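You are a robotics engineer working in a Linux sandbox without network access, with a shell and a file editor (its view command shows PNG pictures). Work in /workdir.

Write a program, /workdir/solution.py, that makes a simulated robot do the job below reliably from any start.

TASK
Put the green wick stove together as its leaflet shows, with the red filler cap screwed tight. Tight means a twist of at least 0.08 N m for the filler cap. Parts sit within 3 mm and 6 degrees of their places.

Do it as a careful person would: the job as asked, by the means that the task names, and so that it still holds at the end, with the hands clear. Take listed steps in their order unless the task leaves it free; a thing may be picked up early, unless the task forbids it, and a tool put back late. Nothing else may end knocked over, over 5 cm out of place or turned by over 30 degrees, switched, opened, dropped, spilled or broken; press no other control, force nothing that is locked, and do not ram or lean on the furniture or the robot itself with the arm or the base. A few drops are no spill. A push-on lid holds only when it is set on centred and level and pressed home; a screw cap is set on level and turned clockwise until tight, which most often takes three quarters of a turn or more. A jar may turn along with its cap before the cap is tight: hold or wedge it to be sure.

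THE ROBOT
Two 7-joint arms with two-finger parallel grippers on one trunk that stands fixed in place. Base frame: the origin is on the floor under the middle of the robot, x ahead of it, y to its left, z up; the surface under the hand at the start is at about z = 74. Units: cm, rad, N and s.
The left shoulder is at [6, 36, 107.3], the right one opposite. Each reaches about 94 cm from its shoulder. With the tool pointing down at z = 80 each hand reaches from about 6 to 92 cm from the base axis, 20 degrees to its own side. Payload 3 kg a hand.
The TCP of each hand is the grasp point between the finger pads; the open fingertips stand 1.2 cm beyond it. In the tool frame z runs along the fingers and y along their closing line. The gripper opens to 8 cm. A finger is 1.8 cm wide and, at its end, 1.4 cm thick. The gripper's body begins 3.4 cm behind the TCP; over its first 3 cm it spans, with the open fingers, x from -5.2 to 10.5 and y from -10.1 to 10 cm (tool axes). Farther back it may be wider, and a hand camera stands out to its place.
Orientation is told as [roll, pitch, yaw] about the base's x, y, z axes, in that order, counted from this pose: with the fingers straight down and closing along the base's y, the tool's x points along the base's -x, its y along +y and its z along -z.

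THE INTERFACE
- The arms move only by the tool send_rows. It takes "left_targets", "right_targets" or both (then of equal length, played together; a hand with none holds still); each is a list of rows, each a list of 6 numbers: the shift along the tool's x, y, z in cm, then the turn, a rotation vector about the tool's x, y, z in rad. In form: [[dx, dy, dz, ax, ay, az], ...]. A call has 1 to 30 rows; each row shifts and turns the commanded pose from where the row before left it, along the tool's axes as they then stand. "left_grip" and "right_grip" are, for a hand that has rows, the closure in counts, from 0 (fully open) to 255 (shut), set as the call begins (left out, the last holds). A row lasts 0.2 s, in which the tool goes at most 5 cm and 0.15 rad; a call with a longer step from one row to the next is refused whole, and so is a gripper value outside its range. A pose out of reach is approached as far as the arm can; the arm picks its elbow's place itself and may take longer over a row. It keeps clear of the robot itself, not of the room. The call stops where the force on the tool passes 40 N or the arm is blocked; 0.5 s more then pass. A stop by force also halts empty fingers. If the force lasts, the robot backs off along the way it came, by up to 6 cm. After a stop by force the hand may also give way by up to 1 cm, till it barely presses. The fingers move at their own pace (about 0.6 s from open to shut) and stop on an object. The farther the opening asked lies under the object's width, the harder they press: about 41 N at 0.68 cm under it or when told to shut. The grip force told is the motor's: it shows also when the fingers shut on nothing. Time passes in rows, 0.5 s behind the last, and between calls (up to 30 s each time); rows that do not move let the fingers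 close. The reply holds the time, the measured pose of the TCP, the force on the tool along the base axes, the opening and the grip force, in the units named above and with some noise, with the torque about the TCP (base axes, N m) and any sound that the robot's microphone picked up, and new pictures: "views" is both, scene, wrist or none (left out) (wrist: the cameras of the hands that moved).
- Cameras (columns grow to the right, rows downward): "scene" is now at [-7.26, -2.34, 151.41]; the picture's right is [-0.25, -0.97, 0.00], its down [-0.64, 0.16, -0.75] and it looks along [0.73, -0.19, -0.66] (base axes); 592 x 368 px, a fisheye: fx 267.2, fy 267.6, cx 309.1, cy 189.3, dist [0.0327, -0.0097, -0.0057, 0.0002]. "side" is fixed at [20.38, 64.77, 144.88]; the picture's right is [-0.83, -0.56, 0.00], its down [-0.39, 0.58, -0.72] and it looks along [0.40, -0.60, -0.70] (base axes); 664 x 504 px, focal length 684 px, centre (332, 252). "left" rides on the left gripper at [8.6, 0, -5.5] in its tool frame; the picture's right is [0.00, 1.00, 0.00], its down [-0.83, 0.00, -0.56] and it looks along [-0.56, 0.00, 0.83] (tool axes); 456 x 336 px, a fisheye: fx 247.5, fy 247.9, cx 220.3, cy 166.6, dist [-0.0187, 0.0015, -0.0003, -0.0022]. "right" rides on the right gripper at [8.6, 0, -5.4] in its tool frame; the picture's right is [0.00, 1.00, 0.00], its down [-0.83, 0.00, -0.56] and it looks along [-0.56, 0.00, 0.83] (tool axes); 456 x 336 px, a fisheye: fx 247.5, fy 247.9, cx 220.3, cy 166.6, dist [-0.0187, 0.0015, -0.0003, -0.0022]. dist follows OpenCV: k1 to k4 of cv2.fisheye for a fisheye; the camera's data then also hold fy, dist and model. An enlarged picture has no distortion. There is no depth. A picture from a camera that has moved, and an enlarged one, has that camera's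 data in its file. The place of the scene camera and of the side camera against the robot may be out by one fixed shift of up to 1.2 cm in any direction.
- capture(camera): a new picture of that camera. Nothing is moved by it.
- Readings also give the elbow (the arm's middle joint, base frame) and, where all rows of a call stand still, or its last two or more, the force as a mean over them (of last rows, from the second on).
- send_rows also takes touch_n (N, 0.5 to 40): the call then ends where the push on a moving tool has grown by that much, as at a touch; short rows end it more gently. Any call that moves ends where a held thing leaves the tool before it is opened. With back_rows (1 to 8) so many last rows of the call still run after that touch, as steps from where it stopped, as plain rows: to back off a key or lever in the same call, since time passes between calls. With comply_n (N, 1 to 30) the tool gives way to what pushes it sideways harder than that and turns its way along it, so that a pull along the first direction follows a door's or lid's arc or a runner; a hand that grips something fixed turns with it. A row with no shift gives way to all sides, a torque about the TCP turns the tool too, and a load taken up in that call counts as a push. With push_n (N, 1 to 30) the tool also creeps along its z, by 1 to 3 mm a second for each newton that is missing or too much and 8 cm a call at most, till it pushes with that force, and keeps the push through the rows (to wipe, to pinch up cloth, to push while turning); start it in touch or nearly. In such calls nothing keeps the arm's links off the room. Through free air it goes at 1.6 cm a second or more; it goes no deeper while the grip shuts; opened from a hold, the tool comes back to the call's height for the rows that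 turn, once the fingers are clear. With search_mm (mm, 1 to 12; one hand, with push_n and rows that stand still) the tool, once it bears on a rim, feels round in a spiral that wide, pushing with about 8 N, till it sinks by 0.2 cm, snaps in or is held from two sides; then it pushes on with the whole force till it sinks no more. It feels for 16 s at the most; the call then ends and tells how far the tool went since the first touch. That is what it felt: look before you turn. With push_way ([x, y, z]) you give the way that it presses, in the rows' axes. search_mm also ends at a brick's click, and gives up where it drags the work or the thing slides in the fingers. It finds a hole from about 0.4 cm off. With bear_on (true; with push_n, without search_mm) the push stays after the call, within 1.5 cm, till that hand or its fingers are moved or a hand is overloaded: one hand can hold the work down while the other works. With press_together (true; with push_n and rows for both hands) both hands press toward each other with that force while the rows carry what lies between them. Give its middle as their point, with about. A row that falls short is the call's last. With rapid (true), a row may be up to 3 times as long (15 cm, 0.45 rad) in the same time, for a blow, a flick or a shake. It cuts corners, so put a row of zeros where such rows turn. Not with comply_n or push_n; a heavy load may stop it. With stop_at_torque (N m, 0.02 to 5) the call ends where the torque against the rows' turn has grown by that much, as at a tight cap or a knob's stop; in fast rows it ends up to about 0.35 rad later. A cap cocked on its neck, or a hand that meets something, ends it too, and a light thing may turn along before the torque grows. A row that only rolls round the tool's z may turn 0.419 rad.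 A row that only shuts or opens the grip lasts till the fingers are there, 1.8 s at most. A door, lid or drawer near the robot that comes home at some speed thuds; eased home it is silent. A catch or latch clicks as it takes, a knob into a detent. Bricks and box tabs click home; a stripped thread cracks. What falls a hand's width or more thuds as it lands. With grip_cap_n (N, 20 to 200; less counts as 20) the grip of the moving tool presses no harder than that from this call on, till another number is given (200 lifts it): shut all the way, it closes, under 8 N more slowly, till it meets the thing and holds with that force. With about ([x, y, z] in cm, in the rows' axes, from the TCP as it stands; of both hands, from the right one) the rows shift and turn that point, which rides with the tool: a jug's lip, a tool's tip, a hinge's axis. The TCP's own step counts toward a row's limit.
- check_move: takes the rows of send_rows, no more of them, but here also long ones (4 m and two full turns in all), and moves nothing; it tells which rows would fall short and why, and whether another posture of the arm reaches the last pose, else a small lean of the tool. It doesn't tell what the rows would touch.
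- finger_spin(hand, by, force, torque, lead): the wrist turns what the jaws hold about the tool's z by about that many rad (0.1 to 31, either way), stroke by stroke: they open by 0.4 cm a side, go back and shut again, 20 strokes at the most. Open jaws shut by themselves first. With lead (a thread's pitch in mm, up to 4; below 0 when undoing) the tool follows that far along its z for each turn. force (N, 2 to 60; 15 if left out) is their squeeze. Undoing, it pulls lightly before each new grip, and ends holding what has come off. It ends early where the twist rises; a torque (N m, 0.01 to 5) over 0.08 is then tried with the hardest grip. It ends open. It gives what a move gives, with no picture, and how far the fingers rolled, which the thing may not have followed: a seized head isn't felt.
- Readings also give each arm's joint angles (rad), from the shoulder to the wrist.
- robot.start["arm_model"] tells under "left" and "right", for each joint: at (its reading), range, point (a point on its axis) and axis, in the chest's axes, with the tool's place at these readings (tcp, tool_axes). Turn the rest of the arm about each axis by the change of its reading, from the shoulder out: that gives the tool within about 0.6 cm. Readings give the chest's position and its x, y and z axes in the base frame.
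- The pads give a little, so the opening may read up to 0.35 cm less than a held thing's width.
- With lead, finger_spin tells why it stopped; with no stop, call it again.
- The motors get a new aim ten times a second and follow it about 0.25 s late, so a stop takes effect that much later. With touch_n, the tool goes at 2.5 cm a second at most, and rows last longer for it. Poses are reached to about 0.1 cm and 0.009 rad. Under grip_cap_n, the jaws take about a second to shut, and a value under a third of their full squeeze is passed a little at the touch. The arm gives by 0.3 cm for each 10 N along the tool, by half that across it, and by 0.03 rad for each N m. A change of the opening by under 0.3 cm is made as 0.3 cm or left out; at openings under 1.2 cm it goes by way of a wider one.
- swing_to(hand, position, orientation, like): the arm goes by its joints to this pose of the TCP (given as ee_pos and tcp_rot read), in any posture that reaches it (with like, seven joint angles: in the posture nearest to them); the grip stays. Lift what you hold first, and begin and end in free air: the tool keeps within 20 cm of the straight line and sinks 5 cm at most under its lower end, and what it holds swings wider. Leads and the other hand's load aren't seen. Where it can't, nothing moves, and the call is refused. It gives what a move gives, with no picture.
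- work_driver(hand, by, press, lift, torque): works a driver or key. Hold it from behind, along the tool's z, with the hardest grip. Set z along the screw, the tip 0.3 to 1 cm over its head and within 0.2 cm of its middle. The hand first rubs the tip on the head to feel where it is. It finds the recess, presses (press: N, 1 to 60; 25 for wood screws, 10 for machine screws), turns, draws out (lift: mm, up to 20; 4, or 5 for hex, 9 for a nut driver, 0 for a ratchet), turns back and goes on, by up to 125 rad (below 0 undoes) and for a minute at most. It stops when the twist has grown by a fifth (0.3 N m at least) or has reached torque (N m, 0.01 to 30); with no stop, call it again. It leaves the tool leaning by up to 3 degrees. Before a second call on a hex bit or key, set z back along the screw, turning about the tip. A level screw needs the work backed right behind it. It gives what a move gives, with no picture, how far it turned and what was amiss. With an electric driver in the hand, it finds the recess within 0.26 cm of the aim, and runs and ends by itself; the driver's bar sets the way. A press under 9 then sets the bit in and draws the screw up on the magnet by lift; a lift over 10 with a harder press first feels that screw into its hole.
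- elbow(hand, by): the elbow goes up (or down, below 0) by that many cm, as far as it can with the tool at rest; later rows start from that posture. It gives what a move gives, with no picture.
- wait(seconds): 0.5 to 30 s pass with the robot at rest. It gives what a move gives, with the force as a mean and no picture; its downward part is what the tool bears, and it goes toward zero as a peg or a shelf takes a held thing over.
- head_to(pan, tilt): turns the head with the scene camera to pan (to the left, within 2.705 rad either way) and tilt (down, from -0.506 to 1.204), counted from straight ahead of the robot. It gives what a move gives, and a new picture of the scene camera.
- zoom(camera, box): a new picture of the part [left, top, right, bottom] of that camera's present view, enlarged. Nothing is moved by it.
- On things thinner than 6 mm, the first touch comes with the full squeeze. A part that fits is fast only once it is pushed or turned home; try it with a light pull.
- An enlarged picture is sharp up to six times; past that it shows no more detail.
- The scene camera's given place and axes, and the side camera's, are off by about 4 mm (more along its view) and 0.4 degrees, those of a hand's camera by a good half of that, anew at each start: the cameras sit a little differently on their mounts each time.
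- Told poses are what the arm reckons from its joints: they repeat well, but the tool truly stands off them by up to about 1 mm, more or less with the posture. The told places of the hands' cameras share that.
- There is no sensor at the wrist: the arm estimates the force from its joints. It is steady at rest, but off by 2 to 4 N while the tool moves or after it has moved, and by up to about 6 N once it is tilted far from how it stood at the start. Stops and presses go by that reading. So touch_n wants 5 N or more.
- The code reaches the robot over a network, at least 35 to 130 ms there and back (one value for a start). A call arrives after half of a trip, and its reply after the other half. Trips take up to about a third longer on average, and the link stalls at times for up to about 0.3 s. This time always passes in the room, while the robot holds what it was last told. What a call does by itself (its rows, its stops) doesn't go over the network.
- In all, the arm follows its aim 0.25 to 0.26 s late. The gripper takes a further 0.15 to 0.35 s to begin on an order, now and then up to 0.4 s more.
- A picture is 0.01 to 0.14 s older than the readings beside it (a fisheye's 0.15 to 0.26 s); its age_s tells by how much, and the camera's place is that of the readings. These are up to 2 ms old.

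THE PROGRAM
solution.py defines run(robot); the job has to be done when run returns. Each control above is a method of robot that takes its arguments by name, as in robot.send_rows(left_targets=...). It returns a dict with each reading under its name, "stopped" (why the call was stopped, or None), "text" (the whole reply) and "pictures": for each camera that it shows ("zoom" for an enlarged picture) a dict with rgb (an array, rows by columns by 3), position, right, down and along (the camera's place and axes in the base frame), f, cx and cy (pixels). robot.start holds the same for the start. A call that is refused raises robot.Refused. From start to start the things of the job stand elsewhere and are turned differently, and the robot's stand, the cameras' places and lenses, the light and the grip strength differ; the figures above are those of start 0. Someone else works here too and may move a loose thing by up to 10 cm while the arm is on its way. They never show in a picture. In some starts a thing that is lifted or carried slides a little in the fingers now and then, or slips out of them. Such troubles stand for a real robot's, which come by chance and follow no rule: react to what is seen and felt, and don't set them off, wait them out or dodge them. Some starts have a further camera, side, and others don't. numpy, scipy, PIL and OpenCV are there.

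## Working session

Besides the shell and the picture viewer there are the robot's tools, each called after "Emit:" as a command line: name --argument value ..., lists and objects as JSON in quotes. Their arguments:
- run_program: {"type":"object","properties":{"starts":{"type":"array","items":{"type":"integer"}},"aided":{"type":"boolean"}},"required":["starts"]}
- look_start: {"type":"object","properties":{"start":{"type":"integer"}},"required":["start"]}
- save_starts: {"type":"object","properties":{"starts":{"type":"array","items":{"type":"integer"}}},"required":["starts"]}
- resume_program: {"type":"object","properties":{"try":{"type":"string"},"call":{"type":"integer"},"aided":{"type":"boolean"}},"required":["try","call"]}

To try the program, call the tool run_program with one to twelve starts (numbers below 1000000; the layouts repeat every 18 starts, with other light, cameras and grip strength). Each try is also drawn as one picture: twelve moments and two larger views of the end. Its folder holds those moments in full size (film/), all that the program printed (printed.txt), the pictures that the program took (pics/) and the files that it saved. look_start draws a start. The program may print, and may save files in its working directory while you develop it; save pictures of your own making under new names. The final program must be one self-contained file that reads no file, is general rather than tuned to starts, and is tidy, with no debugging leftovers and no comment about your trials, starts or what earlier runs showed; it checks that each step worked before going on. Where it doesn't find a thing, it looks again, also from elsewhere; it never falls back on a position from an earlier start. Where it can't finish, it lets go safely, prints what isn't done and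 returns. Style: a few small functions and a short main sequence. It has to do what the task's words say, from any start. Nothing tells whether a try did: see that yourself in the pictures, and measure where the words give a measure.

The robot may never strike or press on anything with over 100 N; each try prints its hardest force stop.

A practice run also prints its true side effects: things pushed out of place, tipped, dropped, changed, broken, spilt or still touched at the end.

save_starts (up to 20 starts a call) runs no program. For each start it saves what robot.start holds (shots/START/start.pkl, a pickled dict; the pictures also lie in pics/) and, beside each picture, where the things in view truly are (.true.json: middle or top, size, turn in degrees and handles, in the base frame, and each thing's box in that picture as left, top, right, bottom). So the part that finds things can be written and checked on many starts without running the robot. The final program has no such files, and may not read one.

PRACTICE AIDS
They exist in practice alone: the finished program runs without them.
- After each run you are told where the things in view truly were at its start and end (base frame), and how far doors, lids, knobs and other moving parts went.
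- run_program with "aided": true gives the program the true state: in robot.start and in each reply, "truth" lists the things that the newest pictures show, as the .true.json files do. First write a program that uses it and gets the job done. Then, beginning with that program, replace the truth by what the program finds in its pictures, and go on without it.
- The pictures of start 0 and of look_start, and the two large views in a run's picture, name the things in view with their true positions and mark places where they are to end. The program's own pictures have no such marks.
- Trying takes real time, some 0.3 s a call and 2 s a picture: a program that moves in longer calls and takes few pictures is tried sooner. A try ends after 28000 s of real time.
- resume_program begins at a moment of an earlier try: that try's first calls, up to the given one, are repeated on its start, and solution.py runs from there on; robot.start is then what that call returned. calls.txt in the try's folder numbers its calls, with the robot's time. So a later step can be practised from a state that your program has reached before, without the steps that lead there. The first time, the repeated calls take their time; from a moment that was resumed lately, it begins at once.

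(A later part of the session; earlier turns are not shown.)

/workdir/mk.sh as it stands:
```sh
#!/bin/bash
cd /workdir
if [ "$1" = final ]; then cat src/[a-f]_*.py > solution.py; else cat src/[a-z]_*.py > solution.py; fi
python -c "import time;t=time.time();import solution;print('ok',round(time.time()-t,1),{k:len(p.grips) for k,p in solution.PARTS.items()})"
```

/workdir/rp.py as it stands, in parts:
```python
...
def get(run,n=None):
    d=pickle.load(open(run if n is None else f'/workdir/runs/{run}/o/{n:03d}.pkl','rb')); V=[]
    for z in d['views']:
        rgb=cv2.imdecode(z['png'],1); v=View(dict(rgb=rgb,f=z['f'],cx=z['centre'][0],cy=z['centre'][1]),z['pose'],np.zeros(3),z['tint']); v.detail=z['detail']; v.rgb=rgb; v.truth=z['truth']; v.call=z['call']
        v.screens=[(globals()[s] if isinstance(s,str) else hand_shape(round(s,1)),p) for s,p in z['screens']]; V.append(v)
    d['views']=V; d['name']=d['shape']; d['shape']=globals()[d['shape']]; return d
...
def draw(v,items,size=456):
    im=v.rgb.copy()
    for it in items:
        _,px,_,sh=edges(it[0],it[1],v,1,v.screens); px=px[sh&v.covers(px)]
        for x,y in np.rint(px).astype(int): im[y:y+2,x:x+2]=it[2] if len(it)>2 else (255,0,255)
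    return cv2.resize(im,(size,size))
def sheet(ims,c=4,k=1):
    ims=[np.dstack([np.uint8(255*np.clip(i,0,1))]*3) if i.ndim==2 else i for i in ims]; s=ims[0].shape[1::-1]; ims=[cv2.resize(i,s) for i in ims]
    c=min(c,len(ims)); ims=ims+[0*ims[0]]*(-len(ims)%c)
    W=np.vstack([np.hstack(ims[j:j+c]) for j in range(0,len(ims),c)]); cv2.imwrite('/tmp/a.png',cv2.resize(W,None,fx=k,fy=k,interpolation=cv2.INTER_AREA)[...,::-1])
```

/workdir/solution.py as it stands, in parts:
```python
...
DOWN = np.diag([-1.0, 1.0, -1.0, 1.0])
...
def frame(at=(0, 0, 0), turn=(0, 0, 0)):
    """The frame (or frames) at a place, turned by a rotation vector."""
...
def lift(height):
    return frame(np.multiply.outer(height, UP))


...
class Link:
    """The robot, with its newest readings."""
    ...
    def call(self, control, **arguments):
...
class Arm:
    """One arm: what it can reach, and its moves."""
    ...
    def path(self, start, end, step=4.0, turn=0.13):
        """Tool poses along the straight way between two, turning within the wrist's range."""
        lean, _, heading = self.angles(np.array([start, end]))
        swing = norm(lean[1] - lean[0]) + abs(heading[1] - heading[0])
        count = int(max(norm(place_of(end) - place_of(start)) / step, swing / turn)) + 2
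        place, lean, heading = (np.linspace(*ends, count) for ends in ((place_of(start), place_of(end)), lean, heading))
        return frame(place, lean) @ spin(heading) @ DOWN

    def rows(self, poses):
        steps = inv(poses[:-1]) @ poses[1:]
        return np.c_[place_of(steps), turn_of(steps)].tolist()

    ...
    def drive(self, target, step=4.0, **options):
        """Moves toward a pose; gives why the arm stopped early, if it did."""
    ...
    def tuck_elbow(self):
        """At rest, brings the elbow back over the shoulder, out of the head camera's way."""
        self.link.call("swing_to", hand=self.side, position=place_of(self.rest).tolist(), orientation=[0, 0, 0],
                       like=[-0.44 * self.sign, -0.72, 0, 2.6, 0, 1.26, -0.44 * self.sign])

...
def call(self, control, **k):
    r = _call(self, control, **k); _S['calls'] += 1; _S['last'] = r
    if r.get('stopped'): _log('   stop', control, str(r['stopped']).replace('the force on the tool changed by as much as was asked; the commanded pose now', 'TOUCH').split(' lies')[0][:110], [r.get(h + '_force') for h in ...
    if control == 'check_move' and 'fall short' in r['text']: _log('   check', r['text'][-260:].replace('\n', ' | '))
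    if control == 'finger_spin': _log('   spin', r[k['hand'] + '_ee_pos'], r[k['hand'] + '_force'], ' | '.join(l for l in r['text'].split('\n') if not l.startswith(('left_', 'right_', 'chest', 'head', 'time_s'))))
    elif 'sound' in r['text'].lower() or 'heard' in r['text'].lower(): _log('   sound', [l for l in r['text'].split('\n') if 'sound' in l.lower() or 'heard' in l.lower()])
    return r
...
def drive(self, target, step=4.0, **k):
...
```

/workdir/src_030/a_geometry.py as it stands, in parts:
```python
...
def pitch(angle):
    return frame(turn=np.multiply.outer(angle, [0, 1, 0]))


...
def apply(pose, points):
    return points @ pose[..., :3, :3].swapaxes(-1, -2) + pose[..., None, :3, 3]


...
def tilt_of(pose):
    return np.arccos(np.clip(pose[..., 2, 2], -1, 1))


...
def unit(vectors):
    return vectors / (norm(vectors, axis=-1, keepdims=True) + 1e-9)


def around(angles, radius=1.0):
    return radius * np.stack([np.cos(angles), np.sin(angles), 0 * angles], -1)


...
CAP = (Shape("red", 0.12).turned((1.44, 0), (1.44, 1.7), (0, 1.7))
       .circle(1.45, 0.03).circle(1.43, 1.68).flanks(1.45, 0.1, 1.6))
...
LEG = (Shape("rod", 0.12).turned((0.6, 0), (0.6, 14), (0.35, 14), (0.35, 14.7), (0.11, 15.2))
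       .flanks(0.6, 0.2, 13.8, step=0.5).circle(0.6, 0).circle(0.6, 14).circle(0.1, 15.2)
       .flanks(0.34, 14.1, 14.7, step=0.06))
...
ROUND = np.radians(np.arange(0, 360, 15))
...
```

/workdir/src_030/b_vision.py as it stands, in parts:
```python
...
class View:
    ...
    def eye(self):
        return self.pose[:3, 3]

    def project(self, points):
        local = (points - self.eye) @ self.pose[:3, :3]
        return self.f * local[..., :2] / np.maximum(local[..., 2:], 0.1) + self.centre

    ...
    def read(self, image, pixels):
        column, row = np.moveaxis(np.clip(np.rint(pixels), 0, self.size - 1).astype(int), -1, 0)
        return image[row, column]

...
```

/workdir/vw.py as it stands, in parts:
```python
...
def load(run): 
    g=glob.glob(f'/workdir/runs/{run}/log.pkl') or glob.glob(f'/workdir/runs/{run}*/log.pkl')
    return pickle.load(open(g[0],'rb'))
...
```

View /workdir/runs/036_start0/film.png

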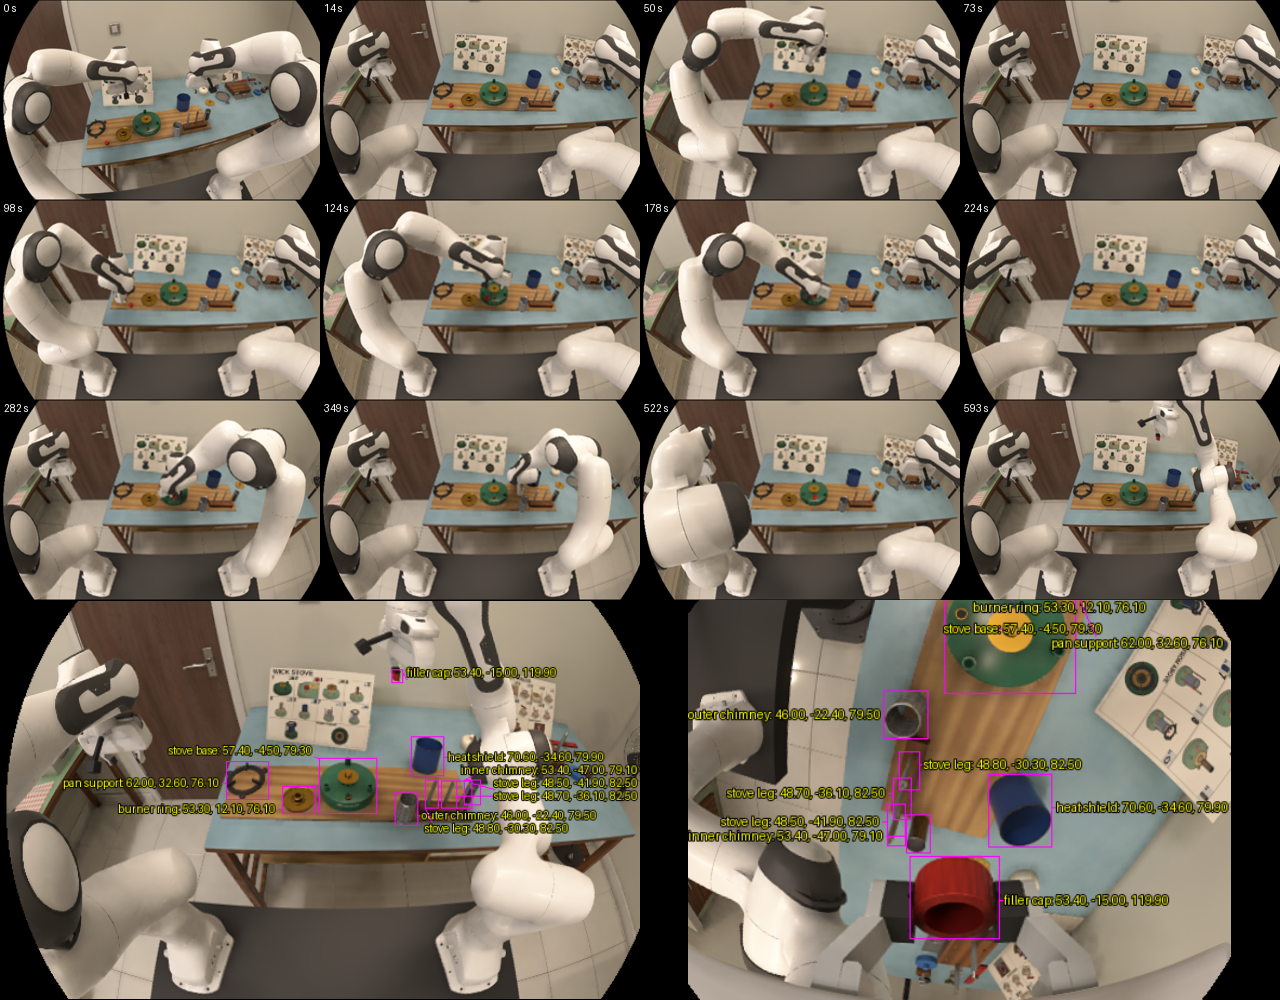

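```bash
cd /workdir; sed -n 628,640p runs/036_start10/calls.txt; sed -n 158,164p runs/036_start10/calls.txt; ./mk.sh final >/dev/null; cat >> solution.py <<'EOF'


def run(robot):
    np.set_printoptions(precision=2, suppress=True, linewidth=200)
    r = robot.start
    print([k for k in r.keys()])
    print({k: r[k] for k in r if k.startswith('left_')})
    r = robot.capture(camera='scene')
    print(r['text'][:1500])
    link = Link.__new__(Link); link.robot = robot; link.readings = dict(robot.start)
    arm = Arm.__new__(Arm); arm.link = link; arm.side = 'left'; arm.sign = 1; arm.shoulder = np.array([6, 36, 107.3]); arm.rest = frame((36, 50, 112)) @ DOWN
    for target in (lift(10) @ arm.pose, arm.rest):
        print(link.call('check_move', left_targets=arm.rows(arm.path(arm.pose, target, 10, 0.4)))['text'][-700:])
    print(arm.drive(lift(8) @ arm.pose)); print(link.readings['text'][:1200])
    arm.tuck_elbow(); print(link.readings['text'][:1200])
EOF
python -c "
import pickle;s=pickle.load(open('shots/10/start.pkl','rb'));print([j['range'] for j in s['arm_model']['left']['joints']] if 'joints' in s['arm_model']['left'] else s['arm_model']['left'])"
```

```text
628 947.0 s zoom
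629 948.5 s send_rows
630 950.3 s send_rows
631 952.4 s send_rows
632 953.9 s send_rows
633 954.9 s send_rows
634 955.6 s send_rows
635 956.4 s send_rows
636 957.2 s send_rows
637 958.0 s send_rows
638 958.7 s send_rows
639 959.5 s send_rows
640 960.3 s send_rows
158 280.9 s wait
159 281.0 s zoom
160 282.5 s send_rows
161 283.3 s send_rows
162 286.8 s send_rows
163 287.8 s wait
164 287.9 s zoom
{'at': [0.36966, -0.02182, 0.09896, 2.14728, 0.00227, 1.01665, 0.46775], 'range': [[-2.86234, 2.86234], [-1.72788, 1.72788], [-2.86234, 2.86234], [0.10472, 3.03687], [-2.86234, 2.86234], [-0.57596, 3.12414], [-3.64774, 2.07694]], 'point': [[6.0, 36.0, 0.0], [6.0, 36.0, 0.0], [5.36, 36.25, 31.59], [12.72, 32.52, 31.77], [45.73, 15.84, 18.55], [45.73, 15.84, 18.55], [53.58, 11.88, 7.85]], 'axis': [[0.0, 0.0, -1.0], [0.3614, 0.9324, 0.0], [0.0203, -0.0079, -0.9998], [0.4517, 0.8922, 0.0021], [-0.7588, 0.3829, 0.5268], [0.4506, 0.8927, 0.0002], [0.0005, -0.0005, 1.0]], 'slides': [False, False, False, False, False, False, False], 'tcp': [53.57, 11.89, -2.15], 'tool_axes': [[-1.0, -0.0003, 0.0005], [-0.0003, 1.0, 0.0005], [-0.0005, 0.0005, -1.0]]}
```

Emit:
resume_program --try "036_start10" --call 631 --aided true

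```text
start 10: the program ran to its end; ended at 962 s after 5 calls; force stops 0; side effects: none; picture: runs/037_start10/film.png
truly, at the start (base frame, cm): stove base middle [56.5, -4.5, 79.3], turned -90.0 degrees; burner ring middle [52.0, 12.0, 76.1], turned -90.0 degrees; inner chimney middle [38.2, -22.7, 76.0], turned 85.0 degrees; outer chimney middle [55.8, -54.0, 76.8], turned -178.0 degrees; heat shield middle [65.3, -28.8, 80.1], turned 127.0 degrees; stove leg middle [48.5, -30.5, 82.5], turned -90.0 degrees; stove leg middle [48.5, -36.3, 82.5], turned -90.0 degrees; stove leg middle [48.5, -42.1, 82.5], turned -90.0 degrees; pan support middle [55.7, 32.4, 76.1], turned 14.0 degrees; filler cap middle [69.4, 14.6, 75.5], turned -124.0 degrees; stove parts board middle [56.5, -4.5, 75.8], turned -90.0 degrees; stove leaflet middle [87.4, 12.5, 87.3], turned -101.0 degrees; sieve disc middle [69.5, -58.5, 75.0], turned -90.0 degrees
truly, at the end (base frame, cm): stove base middle [56.5, -4.4, 79.3], turned -90.0 degrees; burner ring middle [56.5, -4.4, 83.3], turned -89.0 degrees; inner chimney middle [60.3, 20.4, 76.9], turned 77.0 degrees; outer chimney middle [56.5, -4.2, 87.1], turned 29.0 degrees; heat shield middle [56.5, -4.2, 87.7], turned 160.0 degrees; stove leg middle [64.5, -4.5, 87.5], turned 136.0 degrees; stove leg middle [35.1, -0.5, 74.6], turned -96.0 degrees; stove leg middle [48.5, -42.1, 82.5], turned -90.0 degrees; pan support middle [55.7, 32.4, 76.1], turned 14.0 degrees; filler cap middle [49.1, -4.4, 80.8], turned 145.0 degrees
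'left_tcp_rot', 'left_force', 'left_mean force', 'left_moment', 'left_opening', 'left_finger_force', 'left_joint angles', 'left_elbow', 'right_ee_pos', 'right_tcp_rot', 'right_force', 'right_mean force', 'right_moment', 'right_opening', 'right_finger_force', 'right_joint angles', 'right_elbow', "left joints allow a turn about the tool's z of", 'chest position', 'chest axes', 'head pan, tilt', 'truth', 'pictures', 'arm_model']
{'left_ee_pos': [52.71, 3.0, 97.96], 'left_tcp_rot': [0.012, -0.787, -1.066], 'left_force': [1.0, -1.0, 3.3], 'left_mean force': [1.04, -0.89, 3.24], 'left_moment': [0.27, 0.43, 0.1], 'left_opening': 7.98, 'left_finger_force': 0.0, 'left_joint angles': [-0.452, 0.436, 0.852, 2.107, -2.182, -0.257, 1.449], 'left_elbow': [25.21, 38.41, 133.61]}
taken
every row is in reach
left hand would fall short: row 2, 3, 4, 5, 6 (row 2: joint 6, 7 at its end (1 is at the shoulder); short by 3.3 cm and 0.087 rad; another posture of the arm reaches the last pose)
None
time_s: 957.8
left_ee_pos: [52.73, 2.97, 105.92]
left_tcp_rot: [0.012, -0.785, -1.066]
left_force: [1.0, -1.2, 4.1]
left_moment: [0.47, 0.43, -0.07]
left_opening: 7.98
left_finger_force: 0.0
left_joint angles: [-0.223, 0.236, 0.625, 1.974, -2.33, -0.478, 1.785]
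left_elbow: [20.6, 34.41, 136.5]
right_ee_pos: [36.02, -50.01, 112.02]
right_tcp_rot: [-0.002, 0.004, 0.0]
right_force: [0.3, -0.2, -0.5]
right_moment: [0.11, 0.0, 0.08]
right_opening: 8.0
right_finger_force: 0.0
right_joint angles: [0.18, -0.833, -0.494, 2.583, -0.37, 1.346, -0.08]
right_elbow: [-11.52, -43.21, 133.89]
left joints allow a turn about the tool's z of: [5.76, -0.349]
chest position: [0.01, 0.01, 107.31]
chest axes: [[1.0, 0.0, -0.0002], [0.0, 1.0, 0.0], [0.0002, 0.0, 1.0]]
head pan, tilt: [-0.002, 0.899]
time_s: 962.0
left_ee_pos: [35.97, 50.02, 111.97]
left_tcp_rot: [0.0, 0.002, 0.0]
left_force: [0.3, -0.2, 1.7]
left_moment: [-0.06, 0.04, -0.19]
left_opening: 7.98
left_finger_force: 0.1
left_joint angles: [-0.45, -0.724, 0.012, 2.602, 0.007, 1.265, -0.445]
left_elbow: [-7.21, 29.49, 136.41]
right_ee_pos: [35.99, -50.02, 112.02]
right_tcp_rot: [-0.002, 0.004, 0.0]
right_force: [0.3, 0.7, -1.2]
right_moment: [-0.14, 0.18, 0.13]
right_opening: 8.0
right_finger_force: 0.1
right_joint angles: [0.18, -0.833, -0.494, 2.583, -0.37, 1.346, -0.08]
right_elbow: [-11.52, -43.21, 133.89]
chest position: [-0.02, 0.01, 107.31]
chest axes: [[1.0, 0.0, 0.0002], [0.0, 1.0, 0.0], [-0.0002, 0.0, 1.0]]
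head pan, tilt: [-0.002, 0.899]
```

```bash
cd /workdir; cp solution_030.py solution.py
```

```text
(no output)
```

```bash
cd /workdir; for s in 3 6 11; do echo "=== $s"; awk '/test drop/{p=1} p' runs/036_start$s/log.txt | grep -vE "#[0-9]+ (spot|track_base|confirm)" | cut -c1-190 | head -34; done
```

```text
=== 3
[74 129s]    test drop filler cap 0.48 [-0.47  8.5  11.98]
[74 129s] TROUBLE the left hand did not get there: the held thing left the tool (test)
[77 133s] recover
[87 143s]   #22 inspect filler cap 0.02 [60.21  7.47 75.77] tilt 5.0 err [ 0.91 -5.33 -0.93] true tilt 90
[87 143s]   #23 inspect filler cap 0.03 [60.26  7.18 78.3 ] tilt 33.2 err [ 0.96 -5.62  1.6 ] true tilt 90
[98 157s]   #26 inspect filler cap 0.88 [59.34 12.81 76.75] tilt 90.5 err [0.04 0.01 0.05] true tilt 90
[98 157s]   #27 inspect filler cap 0.86 [59.32 12.82 76.77] tilt 89.9 err [0.02 0.02 0.07] true tilt 90
[98 157s] is_seated filler cap False [-1.34 13.19  1.45]
[98 157s] plan filler cap NO WAY
[99 157s] plan_push filler cap [57.92 10.84 77.61] lean 23 heading -126 wound -1.0 shift [ 7.57 10.57  0.  ]
[104 190s]    stop send_rows stopped in row 30 (left hand): TOUCH [[2.6, 2.7, 2.0]]
[107 196s] push_clear
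[115 205s]   #28 inspect filler cap 0.84 [63.41 19.27 76.77] tilt 90.3 err [0.01 0.07 0.07] true tilt 90
[115 205s]   #29 inspect filler cap 0.86 [63.41 19.26 76.76] tilt 90.8 err [0.01 0.06 0.06] true tilt 90
[115 205s]   #30 inspect filler cap 0.86 [63.42 19.27 76.76] tilt 90.8 err [0.02 0.07 0.06] true tilt 90
[115 205s] is_seated filler cap False [ 2.56 20.01  1.45]
[116 205s] plan filler cap left spot grip [0.6  0.   0.85] 90.0 pick [63.41 19.26 76.95] lean 1 heading -20 wound 0.7 place [71.38 25.58 76.94] lean 0 heading 45 wound 1.7
[123 218s]    stop send_rows stopped in row 13 (left hand): TOUCH [[2.2, 1.7, 0.8]]
[129 224s]   #33 examine filler cap 0.92 [63.4  19.19 81.21] tilt 89.8 err [-0.   -0.01  0.01] true tilt 90
[129 224s] examine foot in tool [-0.88 -0.03  0.51] axis [ 1.    0.01 -0.01] opening 2.77
[133 229s]   #34 examine filler cap 0.92 [71.45 25.65 79.32] tilt 88.4 err [0.05 0.05 0.02] true tilt 90
[133 229s] examine foot in tool [-0.9  -0.08  0.53] axis [ 1.    0.   -0.04] opening 2.77
[135 233s]    stop send_rows stopped in row 9 (left hand): TOUCH [[-1.5, 0.1, 0.4]]
[138 237s] let_go
[146 247s]   #35 inspect filler cap 0.88 [71.28 25.62 76.38] tilt 90.0 err [-0.02  0.02  0.08] true tilt 90
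[146 247s]   #36 inspect filler cap 0.89 [71.28 25.62 76.38] tilt 90.2 err [-0.02  0.02  0.08] true tilt 90
[146 247s]   #37 inspect filler cap 0.89 [71.29 25.61 76.36] tilt 89.9 err [-0.01  0.01  0.06] true tilt 90
[146 247s] is_seated filler cap False [ 8.78 26.32  1.42]
[147 247s] plan filler cap left spot grip [0.3  0.   0.85] 90.0 pick [71.28 25.61 76.64] lean 0 heading 45 wound 1.7 place [71.32 24.09 76.64] lean 0 heading -120 wound -1.1
[160 268s]   #40 examine filler cap 0.74 [71.33 25.63 80.84] tilt 90.1 err [0.03 0.03 0.04] true tilt 90
[160 268s] examine foot in tool [ 0.73 -0.07  0.19] axis [-1.    0.01  0.01] opening 2.77
[165 277s]   #41 examine filler cap 0.73 [71.4  24.17 79.33] tilt 90.0 err [-0.   -0.03  0.03] true tilt 90
[165 277s] examine foot in tool [ 0.83 -0.03  0.21] axis [-1.   -0.    0.01] opening 2.77
[167 282s]    stop send_rows stopped in row 11 (left hand): TOUCH [[0.8, 1.2, -0.8]]
=== 6
[72 124s]    test drop filler cap 0.45 [ 2.97  9.33 12.02]
[72 124s] TROUBLE the left hand did not get there: the held thing left the tool (test)
[75 128s] recover
[85 138s]   #22 inspect filler cap 0.00 [65.4   8.53 75.7 ] tilt 1.1 err [-1.3  -4.47 -0.6 ] true tilt 90
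[85 138s]   #23 inspect filler cap 0.11 [62.01 10.26 76.41] tilt 15.6 err [-4.69 -2.74  0.11] true tilt 90
[85 138s]   #24 inspect filler cap 0.09 [68.14  8.82 77.12] tilt 44.8 err [ 1.44 -4.18  0.82] true tilt 90
[97 153s]   #26 inspect filler cap 0.87 [66.8  12.9  76.39] tilt 89.8 err [ 0.1  -0.1   0.09] true tilt 90
[97 153s]   #27 inspect filler cap 0.86 [66.8  12.9  76.39] tilt 89.8 err [ 0.1  -0.1   0.09] true tilt 90
[97 153s]   #28 inspect filler cap 0.87 [66.8  12.9  76.39] tilt 89.8 err [ 0.1  -0.1   0.09] true tilt 90
[97 153s] is_seated filler cap False [ 4.14 15.17  1.44]
[98 153s] plan filler cap left spot grip [ 0.6  -0.    0.85] 90.0 pick [66.8  12.9  76.94] lean 0 heading -104 wound -0.7 place [72.45 17.98 76.94] lean 0 heading 75 wound 2.4
[111 174s]   #31 examine filler cap 0.71 [66.87 12.85 80.83] tilt 89.4 err [ 0.07 -0.05  0.03] true tilt 90
[111 174s] examine foot in tool [0.78 0.09 0.58] axis [-1. -0.  0.] opening 2.79
[115 182s]   #32 examine filler cap 0.74 [72.41 17.92 79.37] tilt 90.7 err [0.01 0.02 0.07] true tilt 90
[115 182s] examine foot in tool [0.86 0.04 0.57] axis [-1.   -0.    0.02] opening 2.79
[117 186s]    stop send_rows stopped in row 11 (left hand): TOUCH [[0.6, 0.1, -0.2]]
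[120 191s] let_go
[128 201s]   #33 inspect filler cap 0.89 [72.42 17.95 76.38] tilt 90.3 err [ 0.02 -0.05  0.08] true tilt 90
[128 201s]   #34 inspect filler cap 0.88 [72.42 17.95 76.38] tilt 90.4 err [ 0.02 -0.05  0.08] true tilt 90
[128 201s]   #35 inspect filler cap 0.89 [72.42 17.95 76.38] tilt 90.4 err [ 0.02 -0.05  0.08] true tilt 90
[128 201s] is_seated filler cap False [ 9.29 18.64  1.44]
[129 201s] plan filler cap left spot grip [ 0.3  -0.    0.85] 90.0 pick [72.42 17.95 76.64] lean 0 heading -105 wound -0.8 place [72.45 17.98 76.64] lean 0 heading -105 wound -0.8
[142 220s]   #38 examine filler cap 0.90 [72.46 17.9  80.79] tilt 89.2 err [ 0.06 -0.1   0.09] true tilt 90
[142 220s] examine foot in tool [-0.83  0.05  0.44] axis [ 1.   -0.   -0.02] opening 2.79
[147 224s]   #39 examine filler cap 0.90 [72.46 18.   79.36] tilt 89.6 err [ 0.06 -0.1   0.06] true tilt 90
[147 224s] examine foot in tool [-0.88  0.07  0.45] axis [ 1.   -0.   -0.03] opening 2.79
[149 228s]    stop send_rows stopped in row 10 (left hand): TOUCH [[1.1, 0.7, 1.7]]
[152 232s] let_go
[160 241s]   #40 inspect filler cap 0.87 [72.48 18.01 76.36] tilt 90.5 err [ 0.08 -0.09  0.06] true tilt 90
[160 241s]   #41 inspect filler cap 0.87 [72.47 18.01 76.37] tilt 90.5 err [ 0.07 -0.09  0.07] true tilt 90
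[160 241s]   #42 inspect filler cap 0.86 [72.48 18.01 76.36] tilt 90.6 err [ 0.08 -0.09  0.06] true tilt 90
[160 241s] is_seated filler cap False [ 9.34 18.7   1.45]
[161 241s] plan filler cap left spot grip [0.3  0.   0.85] 90.0 pick [72.47 18.02 76.65] lean 1 heading -105 wound -0.8 place [72.48 20.97 76.64] lean 0 heading -0 wound 1.0
[174 263s]   #45 examine filler cap 0.91 [72.43 17.94 80.83] tilt 89.5 err [ 0.03 -0.06  0.03] true tilt 90
=== 11
[110 174s]    test drop filler cap 0.77 [-2.35 -4.17 13.12]
[110 174s] TROUBLE the right hand did not get there: the held thing left the tool (test)
[113 178s] recover
[124 189s]   #44 inspect filler cap 0.00 [48.55 -4.17 75.5 ] tilt 5.3 err [ 1.15  0.03 -5.8 ] true tilt 91
[124 189s]   #45 inspect filler cap 0.00 [48.37 -0.59 76.13] tilt 47.2 err [ 0.97  3.61 -5.17] true tilt 91
[139 204s]   #49 inspect filler cap 0.84 [47.44 -4.17 81.41] tilt 88.9 err [0.04 0.03 0.11] true tilt 91
[139 204s]   #50 inspect filler cap 0.83 [47.44 -4.16 81.41] tilt 88.8 err [0.04 0.04 0.11] true tilt 91
[139 204s] is_seated filler cap False [-3.03 -3.26  6.52]
[140 204s] plan filler cap right spot grip [0.3  0.   0.85] 90.0 pick [47.44 -4.17 81.69] lean 2 heading 55 wound -0.5 place [ 61.79 -38.53  76.64] lean 0 heading 165 wound 2.1
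[152 222s]   #53 examine filler cap 0.90 [47.46 -4.17 85.92] tilt 89.8 err [0.06 0.03 0.02] true tilt 91
[152 222s] examine foot in tool [-0.78  0.01  0.31] axis [ 1.    0.   -0.04] opening 2.76
[157 230s]   #54 examine filler cap 0.85 [ 61.91 -38.57  79.31] tilt 90.2 err [0.01 0.03 0.11] true tilt 91
[157 230s] examine foot in tool [-0.68 -0.02  0.28] axis [ 1.    0.01 -0.04] opening 2.76
[159 234s]    stop send_rows stopped in row 10 (right hand): TOUCH [[-0.1, 1.1, 0.7]]
[162 238s] let_go
[170 248s]   #55 inspect filler cap 0.87 [ 61.76 -38.42  76.36] tilt 90.0 err [ 0.06 -0.02  0.06] true tilt 90
[170 248s]   #56 inspect filler cap 0.87 [ 61.76 -38.42  76.36] tilt 89.9 err [ 0.06 -0.02  0.06] true tilt 90
[170 248s]   #57 inspect filler cap 0.88 [ 61.76 -38.42  76.36] tilt 89.9 err [ 0.06 -0.02  0.06] true tilt 90
[170 248s] is_seated filler cap False [  8.48 -38.53   1.48]
[171 248s] plan filler cap right spot grip [0.3  0.   0.85] 90.0 pick [ 61.76 -38.42  76.64] lean 0 heading 165 wound 2.1 place [ 61.85 -40.02  76.64] lean 0 heading 150 wound 1.9
[184 270s]   #60 examine filler cap 0.87 [ 61.72 -38.3   80.87] tilt 88.7 err [0.02 0.   0.07] true tilt 90
[184 270s] examine foot in tool [-0.86 -0.04  0.36] axis [ 1.   -0.01 -0.04] opening 2.78
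[188 273s]   #61 examine filler cap 0.86 [ 61.79 -39.97  79.28] tilt 89.7 err [-0.01  0.03  0.08] true tilt 91
[188 273s] examine foot in tool [-0.87 -0.03  0.4 ] axis [ 1.   -0.02 -0.04] opening 2.78
[190 277s]    stop send_rows stopped in row 11 (right hand): TOUCH [[-0.2, 0.2, 1.4]]
[193 281s] let_go
[201 291s]   #62 inspect filler cap 0.88 [ 61.92 -40.09  76.37] tilt 89.6 err [0.02 0.01 0.07] true tilt 90
[201 291s]   #63 inspect filler cap 0.88 [ 61.92 -40.09  76.37] tilt 89.6 err [0.02 0.01 0.07] true tilt 90
[201 291s]   #64 inspect filler cap 0.88 [ 61.92 -40.09  76.37] tilt 89.6 err [0.02 0.01 0.07] true tilt 90
[201 291s] is_seated filler cap False [  8.66 -40.     1.47]
[202 291s] plan filler cap right spot grip [ 0.3  -0.    0.85] 90.0 pick [ 61.91 -40.09  76.64] lean 0 heading 150 wound 1.9 place [ 61.85 -40.02  76.64] lean 0 heading 150 wound 1.9
[215 313s]   #67 examine filler cap 0.87 [ 61.88 -39.99  80.88] tilt 88.1 err [-0.02  0.11  0.08] true tilt 90
[215 313s] examine foot in tool [-0.85 -0.04  0.38] axis [ 1.   -0.01 -0.04] opening 2.78
[219 316s]   #68 examine filler cap 0.87 [ 61.8  -40.1   79.42] tilt 90.4 err [-0.    0.1   0.02] true tilt 92
```

```bash
cd /workdir; awk '/test drop first leg/{p=1} p' runs/036_start4/log.txt | cut -c1-150 | grep -vE "spot (heat|outer|inner|burner|pan|filler|stove leaflet)" | head -50
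```

```text
[406 616s]    test drop first leg 0.61 [  1.93 -10.48  22.43]
[406 616s] TROUBLE the right hand did not get there: the held thing left the tool (test)
[408 618s] recover
[416 627s]   #83 inspect stove leg 0.60 [ 43.44 -15.46  82.7 ] tilt 0.3 err [-0.06 -0.06  0.2 ] true tilt 0
[416 627s]   #84 inspect stove leg 0.60 [ 43.43 -15.46  82.43] tilt 0.2 err [-0.07 -0.06 -0.07] true tilt 0
[416 627s]   #85 inspect stove leg 0.13 [ 44.12 -14.9   77.54] tilt 91.6 err [ 0.62  0.5  -4.96] true tilt 0
[424 640s]   #86 inspect stove leg 0.53 [ 43.58 -15.54  82.73] tilt 0.2 err [ 0.08 -0.14  0.23] true tilt 0
[424 640s]   #87 inspect stove leg 0.54 [ 43.58 -15.54  82.68] tilt 0.4 err [ 0.08 -0.14  0.18] true tilt 0
[424 640s]   #88 inspect stove leg 0.13 [ 41.36 -15.19  77.79] tilt 70.0 err [-2.14  0.21 -4.71] true tilt 0
[428 646s]   #89 spot stove leg 0.00 [51.64 -2.69 77.18] tilt 71.7 err [ 8.14 12.71 -5.32] true tilt 0
[428 646s]   #90 spot stove leg 0.56 [ 59.37 -10.01  80.54] tilt 35.5 err [15.87  5.39 -1.96] true tilt 0
[437 658s]   #91 inspect stove leg 0.18 [ 60.3  -10.35  81.22] tilt 24.9 err [16.8   5.05 -1.28] true tilt 0
[437 658s]   #92 inspect stove leg 0.28 [59.9  -8.67 85.15] tilt 26.5 err [16.4   6.73  2.65] true tilt 0
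[437 658s]   #93 inspect stove leg 0.20 [54.52 -8.99 75.75] tilt 78.5 err [11.02  6.41 -6.75] true tilt 0
[441 664s]   #94 spot stove leg 0.04 [41.54  5.31 75.19] tilt 88.2 err [-1.96 20.71 -7.31] true tilt 0
[441 664s]   #95 spot stove leg 0.56 [63.42 -7.51 81.32] tilt 22.2 err [19.92  7.89 -1.18] true tilt 0
[450 676s]   #96 inspect stove leg 0.22 [63.16 -6.89 81.25] tilt 23.8 err [19.66  8.51 -1.25] true tilt 0
[450 676s]   #97 inspect stove leg 0.36 [65.6  -7.89 80.75] tilt 64.6 err [22.1   7.51 -1.75] true tilt 0
[460 686s]   #99 spot stove leg -0.00 [ 34.46 -32.15  82.61] tilt 1.0 err [0.06 4.85 0.11] true tilt 0
[460 686s]   #100 spot stove leg 0.73 [ 34.66 -37.05  82.54] tilt 0.6 err [ 0.26 -0.05  0.04] true tilt 0
[460 686s]   #101 spot stove leg 0.62 [ 34.69 -37.07  82.47] tilt 0.3 err [ 0.29 -0.07 -0.03] true tilt 0
[460 686s]   #102 spot stove leg 0.62 [ 34.83 -42.87  82.52] tilt 0.4 err [ 0.23 -0.07  0.02] true tilt 0
[460 686s] survey
[468 700s]   #104 inspect stove leg 0.56 [ 34.39 -37.02  82.61] tilt 0.3 err [-0.01 -0.02  0.11] true tilt 0
[468 700s]   #105 inspect stove leg 0.55 [ 34.36 -37.02  82.61] tilt 0.6 err [-0.04 -0.02  0.11] true tilt 0
[468 700s]   #106 inspect stove leg 0.27 [ 36.91 -35.81  78.17] tilt 84.3 err [ 2.51  1.19 -4.33] true tilt 0
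[476 714s]   #107 inspect stove leg 0.30 [ 34.44 -37.15  82.5 ] tilt 0.7 err [ 0.04 -0.15  0.  ] true tilt 0
[476 714s]   #108 inspect stove leg 0.41 [ 34.53 -37.75  85.  ] tilt 4.1 err [ 0.13 -0.75  2.5 ] true tilt 0
[476 714s]   #109 inspect stove leg 0.36 [ 33.51 -39.31  80.16] tilt 86.3 err [-0.89 -2.31 -2.34] true tilt 0
[489 735s]   #110 track_base stove base 0.84 [41.56 -4.89 79.31] tilt 0.1 err [0.06 0.01 0.01] true tilt 0
[489 735s]   #111 inspect stove leg 0.06 [49.32 -4.56 87.27] tilt 3.5 err [ 5.82 10.84  4.77] true tilt 0
[489 735s]   #112 inspect stove leg 0.26 [49.82 -1.8  88.9 ] tilt 30.7 err [ 6.32 13.6   6.4 ] true tilt 0
[489 735s]   #113 inspect stove leg 0.16 [53.04 -7.5  76.03] tilt 73.9 err [ 9.54  7.9  -6.47] true tilt 0
[498 749s]   #114 track_base stove base 0.74 [41.66 -4.89 79.31] tilt 0.1 err [0.16 0.01 0.01] true tilt 0
[498 749s]   #115 inspect stove leg 0.11 [36.78  2.09 87.92] tilt 6.5 err [-6.72 17.49  5.42] true tilt 0
[498 749s]   #116 inspect stove leg 0.16 [40.92  1.79 87.72] tilt 11.9 err [-2.58 17.19  5.22] true tilt 0
[498 749s]   #117 inspect stove leg 0.13 [35.52  2.38 78.17] tilt 87.2 err [-7.98 17.78 -4.33] true tilt 0
[511 770s]   #118 track_base stove base 0.85 [41.58 -4.97 79.31] tilt 0.1 err [ 0.08 -0.07  0.01] true tilt 0
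[511 770s]   #119 inspect stove leg 0.07 [ 37.73 -12.28  87.6 ] tilt 3.1 err [-5.77  3.12  5.1 ] true tilt 0
[511 770s]   #120 inspect stove leg 0.25 [35.17 -8.29 88.03] tilt 7.8 err [-8.33  7.11  5.53] true tilt 0
[511 770s]   #121 inspect stove leg 0.12 [ 34.77 -11.2   77.18] tilt 79.2 err [-8.73  4.2  -5.32] true tilt 0
[515 779s]   #122 spot stove leg 0.21 [ 43.04 -36.57  76.85] tilt 101.9 err [ 8.64  0.43 -5.65] true tilt 0
[515 779s]   #123 spot stove leg 0.14 [ 42.08 -37.29  76.91] tilt 80.2 err [ 7.68 -0.29 -5.59] true tilt 0
[519 784s]   #124 spot stove leg 0.40 [ 37.3  -49.25  76.21] tilt 102.8 err [ 2.7  -6.45 -6.29] true tilt 0
[519 784s]   #125 spot stove leg 0.56 [ 65.6  -59.74  79.44] tilt 44.7 err [ 31.   -16.94  -3.06] true tilt 0
[527 795s]   #126 inspect stove leg 0.10 [ 63.84 -59.61  79.67] tilt 44.2 err [ 29.24 -16.81  -2.83] true tilt 0
[527 795s]   #127 inspect stove leg 0.26 [ 69.18 -61.53  79.18] tilt 22.1 err [ 34.58 -18.73  -3.32] true tilt 0
[527 795s]   #128 inspect stove leg 0.17 [ 66.65 -58.49  75.82] tilt 92.9 err [ 32.05 -15.69  -6.68] true tilt 0
[531 804s]   #129 spot stove leg 0.43 [ 21.51 -40.38  76.12] tilt 98.9 err [-13.09   2.42  -6.38] true tilt 0
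[531 804s]   #130 spot stove leg 0.56 [ 21.82 -18.44  76.44] tilt 44.8 err [-12.58  18.56  -6.06] true tilt 0
```

```bash
cd /workdir; cat > t33.py <<'EOF'
from rp import *
ims=[]
for run,n in (('036_start0',26),('036_start0',62),('036_start6',26),('036_start3',35),('036_start11',55),('036_start4',86)):
    d=get(run,n)
    for v in d['views'][-2:]: ims.append(draw(v,[(d['shape'],d['pose'],(0,255,255))] if d['shape'] is LEG else [],340))
sheet(ims,4)
EOF
python t33.py
```

```text
(no output)
```

View /tmp/a.png

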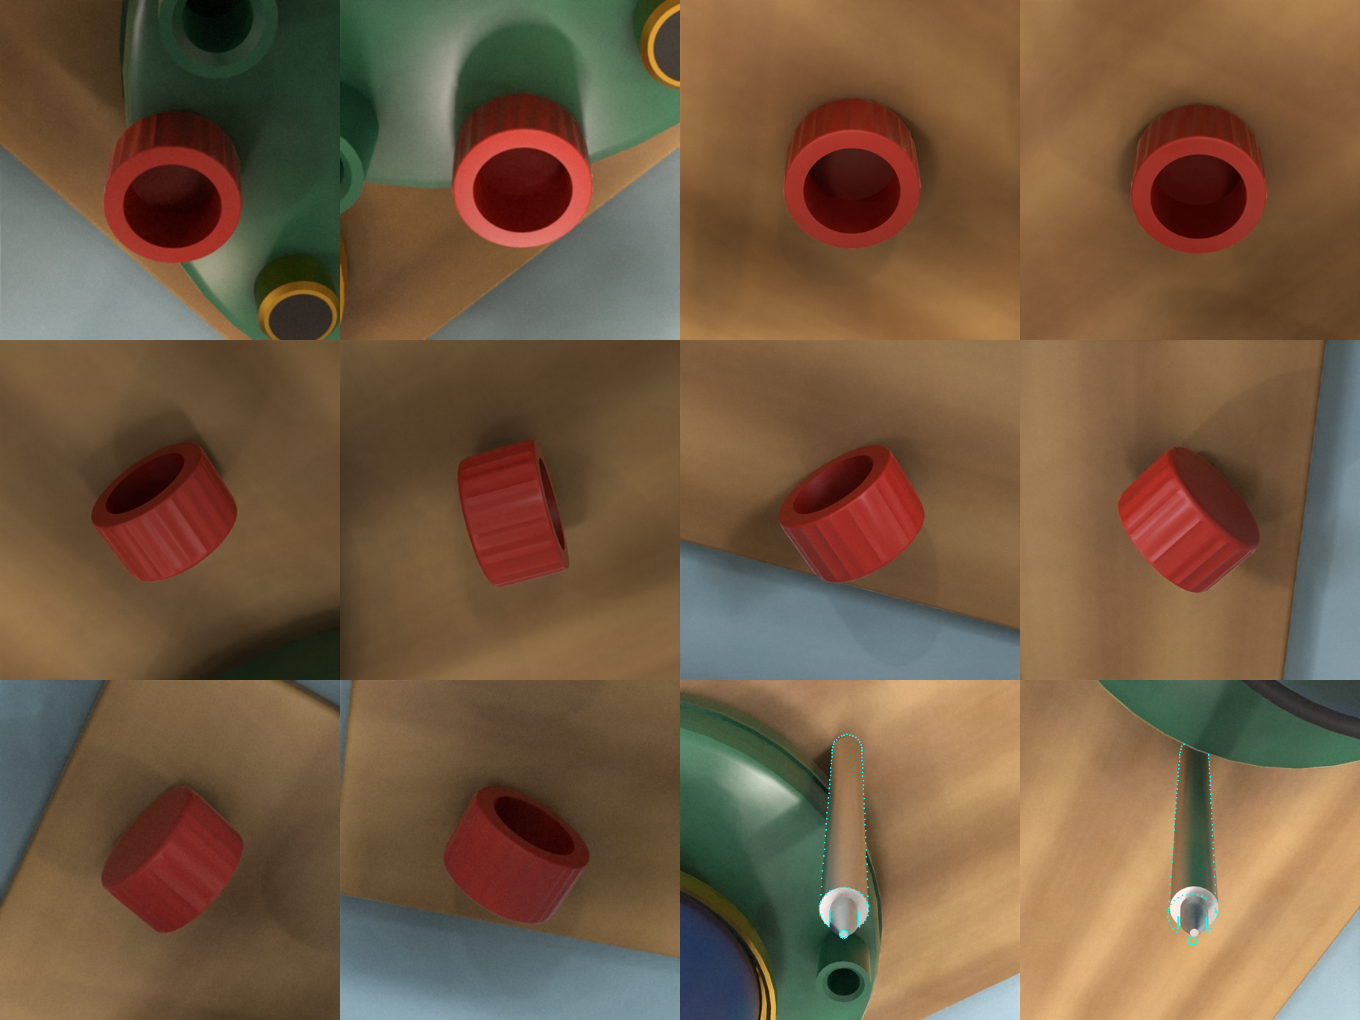

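```bash
cd /workdir; cat > t34.py <<'EOF'
import glob,re,collections,numpy as np
G=collections.defaultdict(list)
for f in sorted(glob.glob('runs/0[23]*/log.txt')):
    if int(f[5:8])<25: continue
    for l in open(f):
        m=re.match(r'\[(\d+) \d+s\]\s+#(\d+) inspect (.+?) (-?\d\.\d+) \[.*?\] tilt ([\d.]+) err \[(.*?)\] true tilt (\d+)',l)
        if m: G[f,m[1],m[3]].append((float(m[4]),np.linalg.norm(np.array(m[6].split(),float)),float(m[5]),int(m[7]),m[2]))
R=collections.defaultdict(lambda:([],[]))
for (f,c,n),v in G.items():
    b=max(v); e=b[1]
    if e<0.6: R[n][0].append((b[0],f[5:-8],b[4],b[3]))
    elif e>1.5: R[n][1].append((b[0],f[5:-8],b[4],round(e),b[2]))
for n,(t,f) in R.items():
    print(n,len(t),len(f)); print('  true low',sorted(t)[:14]); print('  false high',sorted(f)[::-1][:14])
EOF
python t34.py
cat > t35.py <<'EOF'
from rp import *
def mouth(pose, views):
    total = 0
    for view in views:
        facing = max(-unit(apply(inv(pose), view.eye[None]))[0, 2], 0)
        rim, hollow = (np.log(view.read(view.image, view.project(apply(pose, around(ROUND, r))))[:, 0]).mean() for r in (1.25, 0.7))
        total += facing * (rim - hollow - 0.15)
    return total
import re
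out=[]
for f in sorted(glob.glob('runs/0[23]*/log.txt')):
    if int(f[5:8])<25: continue
    seen=set()
    for l in open(f):
        m=re.match(r'\[(\d+) \d+s\]\s+#(\d+) inspect filler cap (0\.[7-9]\d) .* true tilt (\d+)',l)
        if m and m[1] not in seen and len(seen)<5:
            seen.add(m[1]); d=get(f[5:-8],int(m[2])); p=d['pose']; q=p@frame(2*CAP.middle)@pitch(np.pi)
            if tilt_of(p)>2: p,q=q,p
            out.append((int(m[4]),round(mouth(p,d['views'])-mouth(q,d['views']),2),f[5:-8]))
up=sorted(o[1:] for o in out if o[0]<45); print(len(up),up[:6],up[-2:])
print([o[:2] for o in out if o[0]>=45])
EOF
python t35.py
```

```text
filler cap 154 8
  true low [(0.66, '036_start0', '23', 177), (0.84, '027_start28', '19', 33), (0.84, '036_start11', '49', 91), (0.84, '036_start5', '19', 27), (0.85, '027_start23', '17', 27), (0.85, '036_start6', '104', 90), (0.86, '027_start25', '17', 0), (0.86, '028_start23', '19', 27), (0.86, '036_start3', '30', 90), (0.86, '036_start3', '44', 90), (0.86, '036_start3', '50', 90), (0.86, '036_start3', '58', 90), (0.86, '036_start3', '91', 90), (0.86, '036_start6', '111', 90)]
  false high [(0.15, '036_start11', '29', 27, 33.1), (0.14, '026_start14', '20', 7, 51.7), (0.13, '027_start29', '29', 27, 29.6), (0.12, '028_start23', '23', 4, 85.5), (0.12, '027_start19', '23', 10, 97.3), (0.11, '036_start6', '23', 5, 15.6), (0.03, '036_start3', '23', 6, 33.2), (0.0, '036_start11', '45', 6, 47.2)]
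burner ring 90 1
  true low [(0.78, '033_start0', '26', 0), (0.81, '027_start25', '34', 0), (0.85, '036_start5', '33', 0), (0.86, '027_start28', '36', 0), (0.86, '028_start20', '26', 0), (0.86, '036_start4', '34', 0), (0.87, '027_start23', '41', 0), (0.87, '027_start26', '26', 0), (0.87, '027_start29', '45', 0), (0.87, '027_start31', '26', 0), (0.87, '033_start12', '26', 0), (0.87, '033_start15', '26', 0), (0.87, '034_start13', '17', 0), (0.87, '034_start15', '25', 0)]
  false high [(0.3, '034_start12', '20', 2, 14.4)]
inner chimney 185 115
  true low [(0.67, '034_start13', '32', 90), (0.71, '034_start14', '40', 90), (0.71, '034_start14', '78', 90), (0.72, '033_start15', '62', 90), (0.72, '034_start15', '33', 90), (0.72, '034_start2', '40', 90), (0.73, '027_start26', '37', 90), (0.73, '033_start0', '46', 98), (0.73, '033_start14', '41', 90), (0.73, '033_start14', '42', 90), (0.73, '033_start15', '42', 90), (0.73, '034_start15', '38', 90), (0.73, '034_start15', '52', 90), (0.73, '034_start2', '62', 90)]
  false high [(0.61, '033_start3', '297', 97, 25.4), (0.61, '033_start3', '142', 95, 26.2), (0.6, '034_start9', '55', 25, 9.8), (0.6, '033_start3', '294', 94, 25.7), (0.59, '033_start3', '90', 95, 12.1), (0.59, '033_start3', '457', 100, 30.0), (0.59, '033_start3', '328', 95, 24.5), (0.58, '033_start3', '418', 95, 11.4), (0.58, '033_start3', '343', 95, 20.1), (0.58, '033_start3', '243', 93, 23.6), (0.58, '033_start3', '219', 95, 16.2), (0.57, '033_start3', '313', 96, 21.1), (0.57, '033_start3', '164', 96, 16.2), (0.57, '033_start3', '101', 99, 26.4)]
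outer chimney 111 3
  true low [(0.62, '027_start24', '45', 90), (0.68, '036_start1', '51', 90), (0.69, '036_start10', '75', 90), (0.7, '027_start19', '54', 90), (0.7, '027_start19', '61', 90), (0.7, '027_start24', '53', 90), (0.7, '036_start5', '68', 90), (0.71, '027_start31', '44', 90), (0.71, '033_start14', '102', 90), (0.71, '036_start1', '58', 90), (0.72, '036_start5', '73', 90), (0.73, '027_start28', '61', 90), (0.73, '028_start28', '60', 90), (0.73, '033_start14', '109', 90)]
  false high [(0.4, '036_start5', '58', 3, 90.5), (0.33, '036_start7', '57', 3, 14.7), (0.24, '033_start14', '119', 5, 2.4)]
heat shield 82 2
  true low [(0.65, '036_start4', '66', 8), (0.69, '036_start4', '77', 0), (0.7, '036_start2', '73', 0), (0.75, '026_start12', '67', 0), (0.75, '031_start49', '72', 0), (0.79, '027_start25', '72', 0), (0.81, '028_start20', '65', 0), (0.81, '033_start14', '143', 0), (0.81, '033_start15', '104', 0), (0.82, '027_start19', '87', 0), (0.82, '027_start26', '88', 0), (0.83, '025_start14', '65', 0), (0.83, '025_start16', '65', 0), (0.83, '027_start18', '65', 0)]
  false high [(0.44, '034_start2', '43', 2, 21.9), (0.12, '033_start2', '47', 10, 88.2)]
stove leg 267 168
  true low [(0.34, '036_start4', '161', 0), (0.49, '036_start7', '113', 90), (0.5, '036_start4', '557', 0), (0.51, '036_start7', '106', 90), (0.53, '036_start4', '591', 0), (0.54, '026_start2', '97', 103), (0.54, '036_start4', '525', 0), (0.54, '036_start4', '87', 0), (0.55, '026_start3', '100', 108), (0.56, '036_start10', '124', 90), (0.56, '036_start4', '104', 0), (0.57, '026_start12', '96', 90), (0.57, '026_start3', '110', 90), (0.57, '036_start4', '158', 0)]
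  false high [(0.7, '026_start3', '121', 3, 56.3), (0.65, '036_start4', '649', 10, 5.5), (0.57, '036_start8', '141', 5, 27.0), (0.53, '036_start4', '703', 7, 101.9), (0.53, '036_start4', '343', 46, 86.1), (0.52, '036_start8', '145', 5, 76.4), (0.52, '026_start2', '89', 6, 32.9), (0.51, '036_start7', '109', 3, 93.2), (0.51, '026_start3', '308', 20, 86.1), (0.5, '036_start9', '79', 2, 0.1), (0.5, '036_start4', '452', 44, 89.0), (0.5, '026_start3', '269', 20, 89.5), (0.49, '026_start3', '248', 19, 83.5), (0.48, '036_start4', '778', 21, 84.0)]
pan support 74 7
  true low [(0.65, '025_start9', '102', 0), (0.65, '036_start1', '208', 57), (0.66, '036_start9', '125', 0), (0.67, '026_start14', '119', 0), (0.67, '027_start18', '104', 0), (0.67, '027_start31', '113', 0), (0.67, '028_start20', '103', 0), (0.67, '033_start14', '184', 0), (0.67, '033_start15', '145', 0), (0.68, '025_start14', '110', 0), (0.68, '026_start2', '125', 0), (0.68, '033_start0', '141', 0), (0.68, '036_start2', '115', 0), (0.69, '025_start2', '102', 0)]
  false high [(0.39, '036_start1', '197', 54, 72.2), (0.27, '036_start1', '167', 55, 72.1), (0.22, '036_start1', '191', 42, 112.2), (0.22, '036_start1', '161', 15, 45.7), (0.21, '036_start1', '186', 14, 11.3), (0.2, '025_start16', '104', 4, 26.0), (0.11, '036_start1', '152', 3, 56.3)]
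100 [(np.float64(0.09), '028_start23'), (np.float64(0.1), '027_start23'), (np.float64(0.1), '036_start5'), (np.float64(0.18), '028_start28'), (np.float64(0.19), '027_start28'), (np.float64(0.19), '036_start10')] [(np.float64(0.29), '033_start3'), (np.float64(0.29), '036_start1')]
[(177, np.float64(-1.34)), (180, np.float64(-1.12)), (180, np.float64(-1.13)), (180, np.float64(-1.16)), (91, np.float64(-0.05)), (90, np.float64(0.14)), (90, np.float64(0.15)), (90, np.float64(0.15)), (90, np.float64(-0.03)), (90, np.float64(-0.03)), (90, np.float64(-0.1)), (90, np.float64(0.16)), (90, np.float64(0.14)), (90, np.float64(0.09)), (90, np.float64(0.08)), (90, np.float64(0.1))]
```

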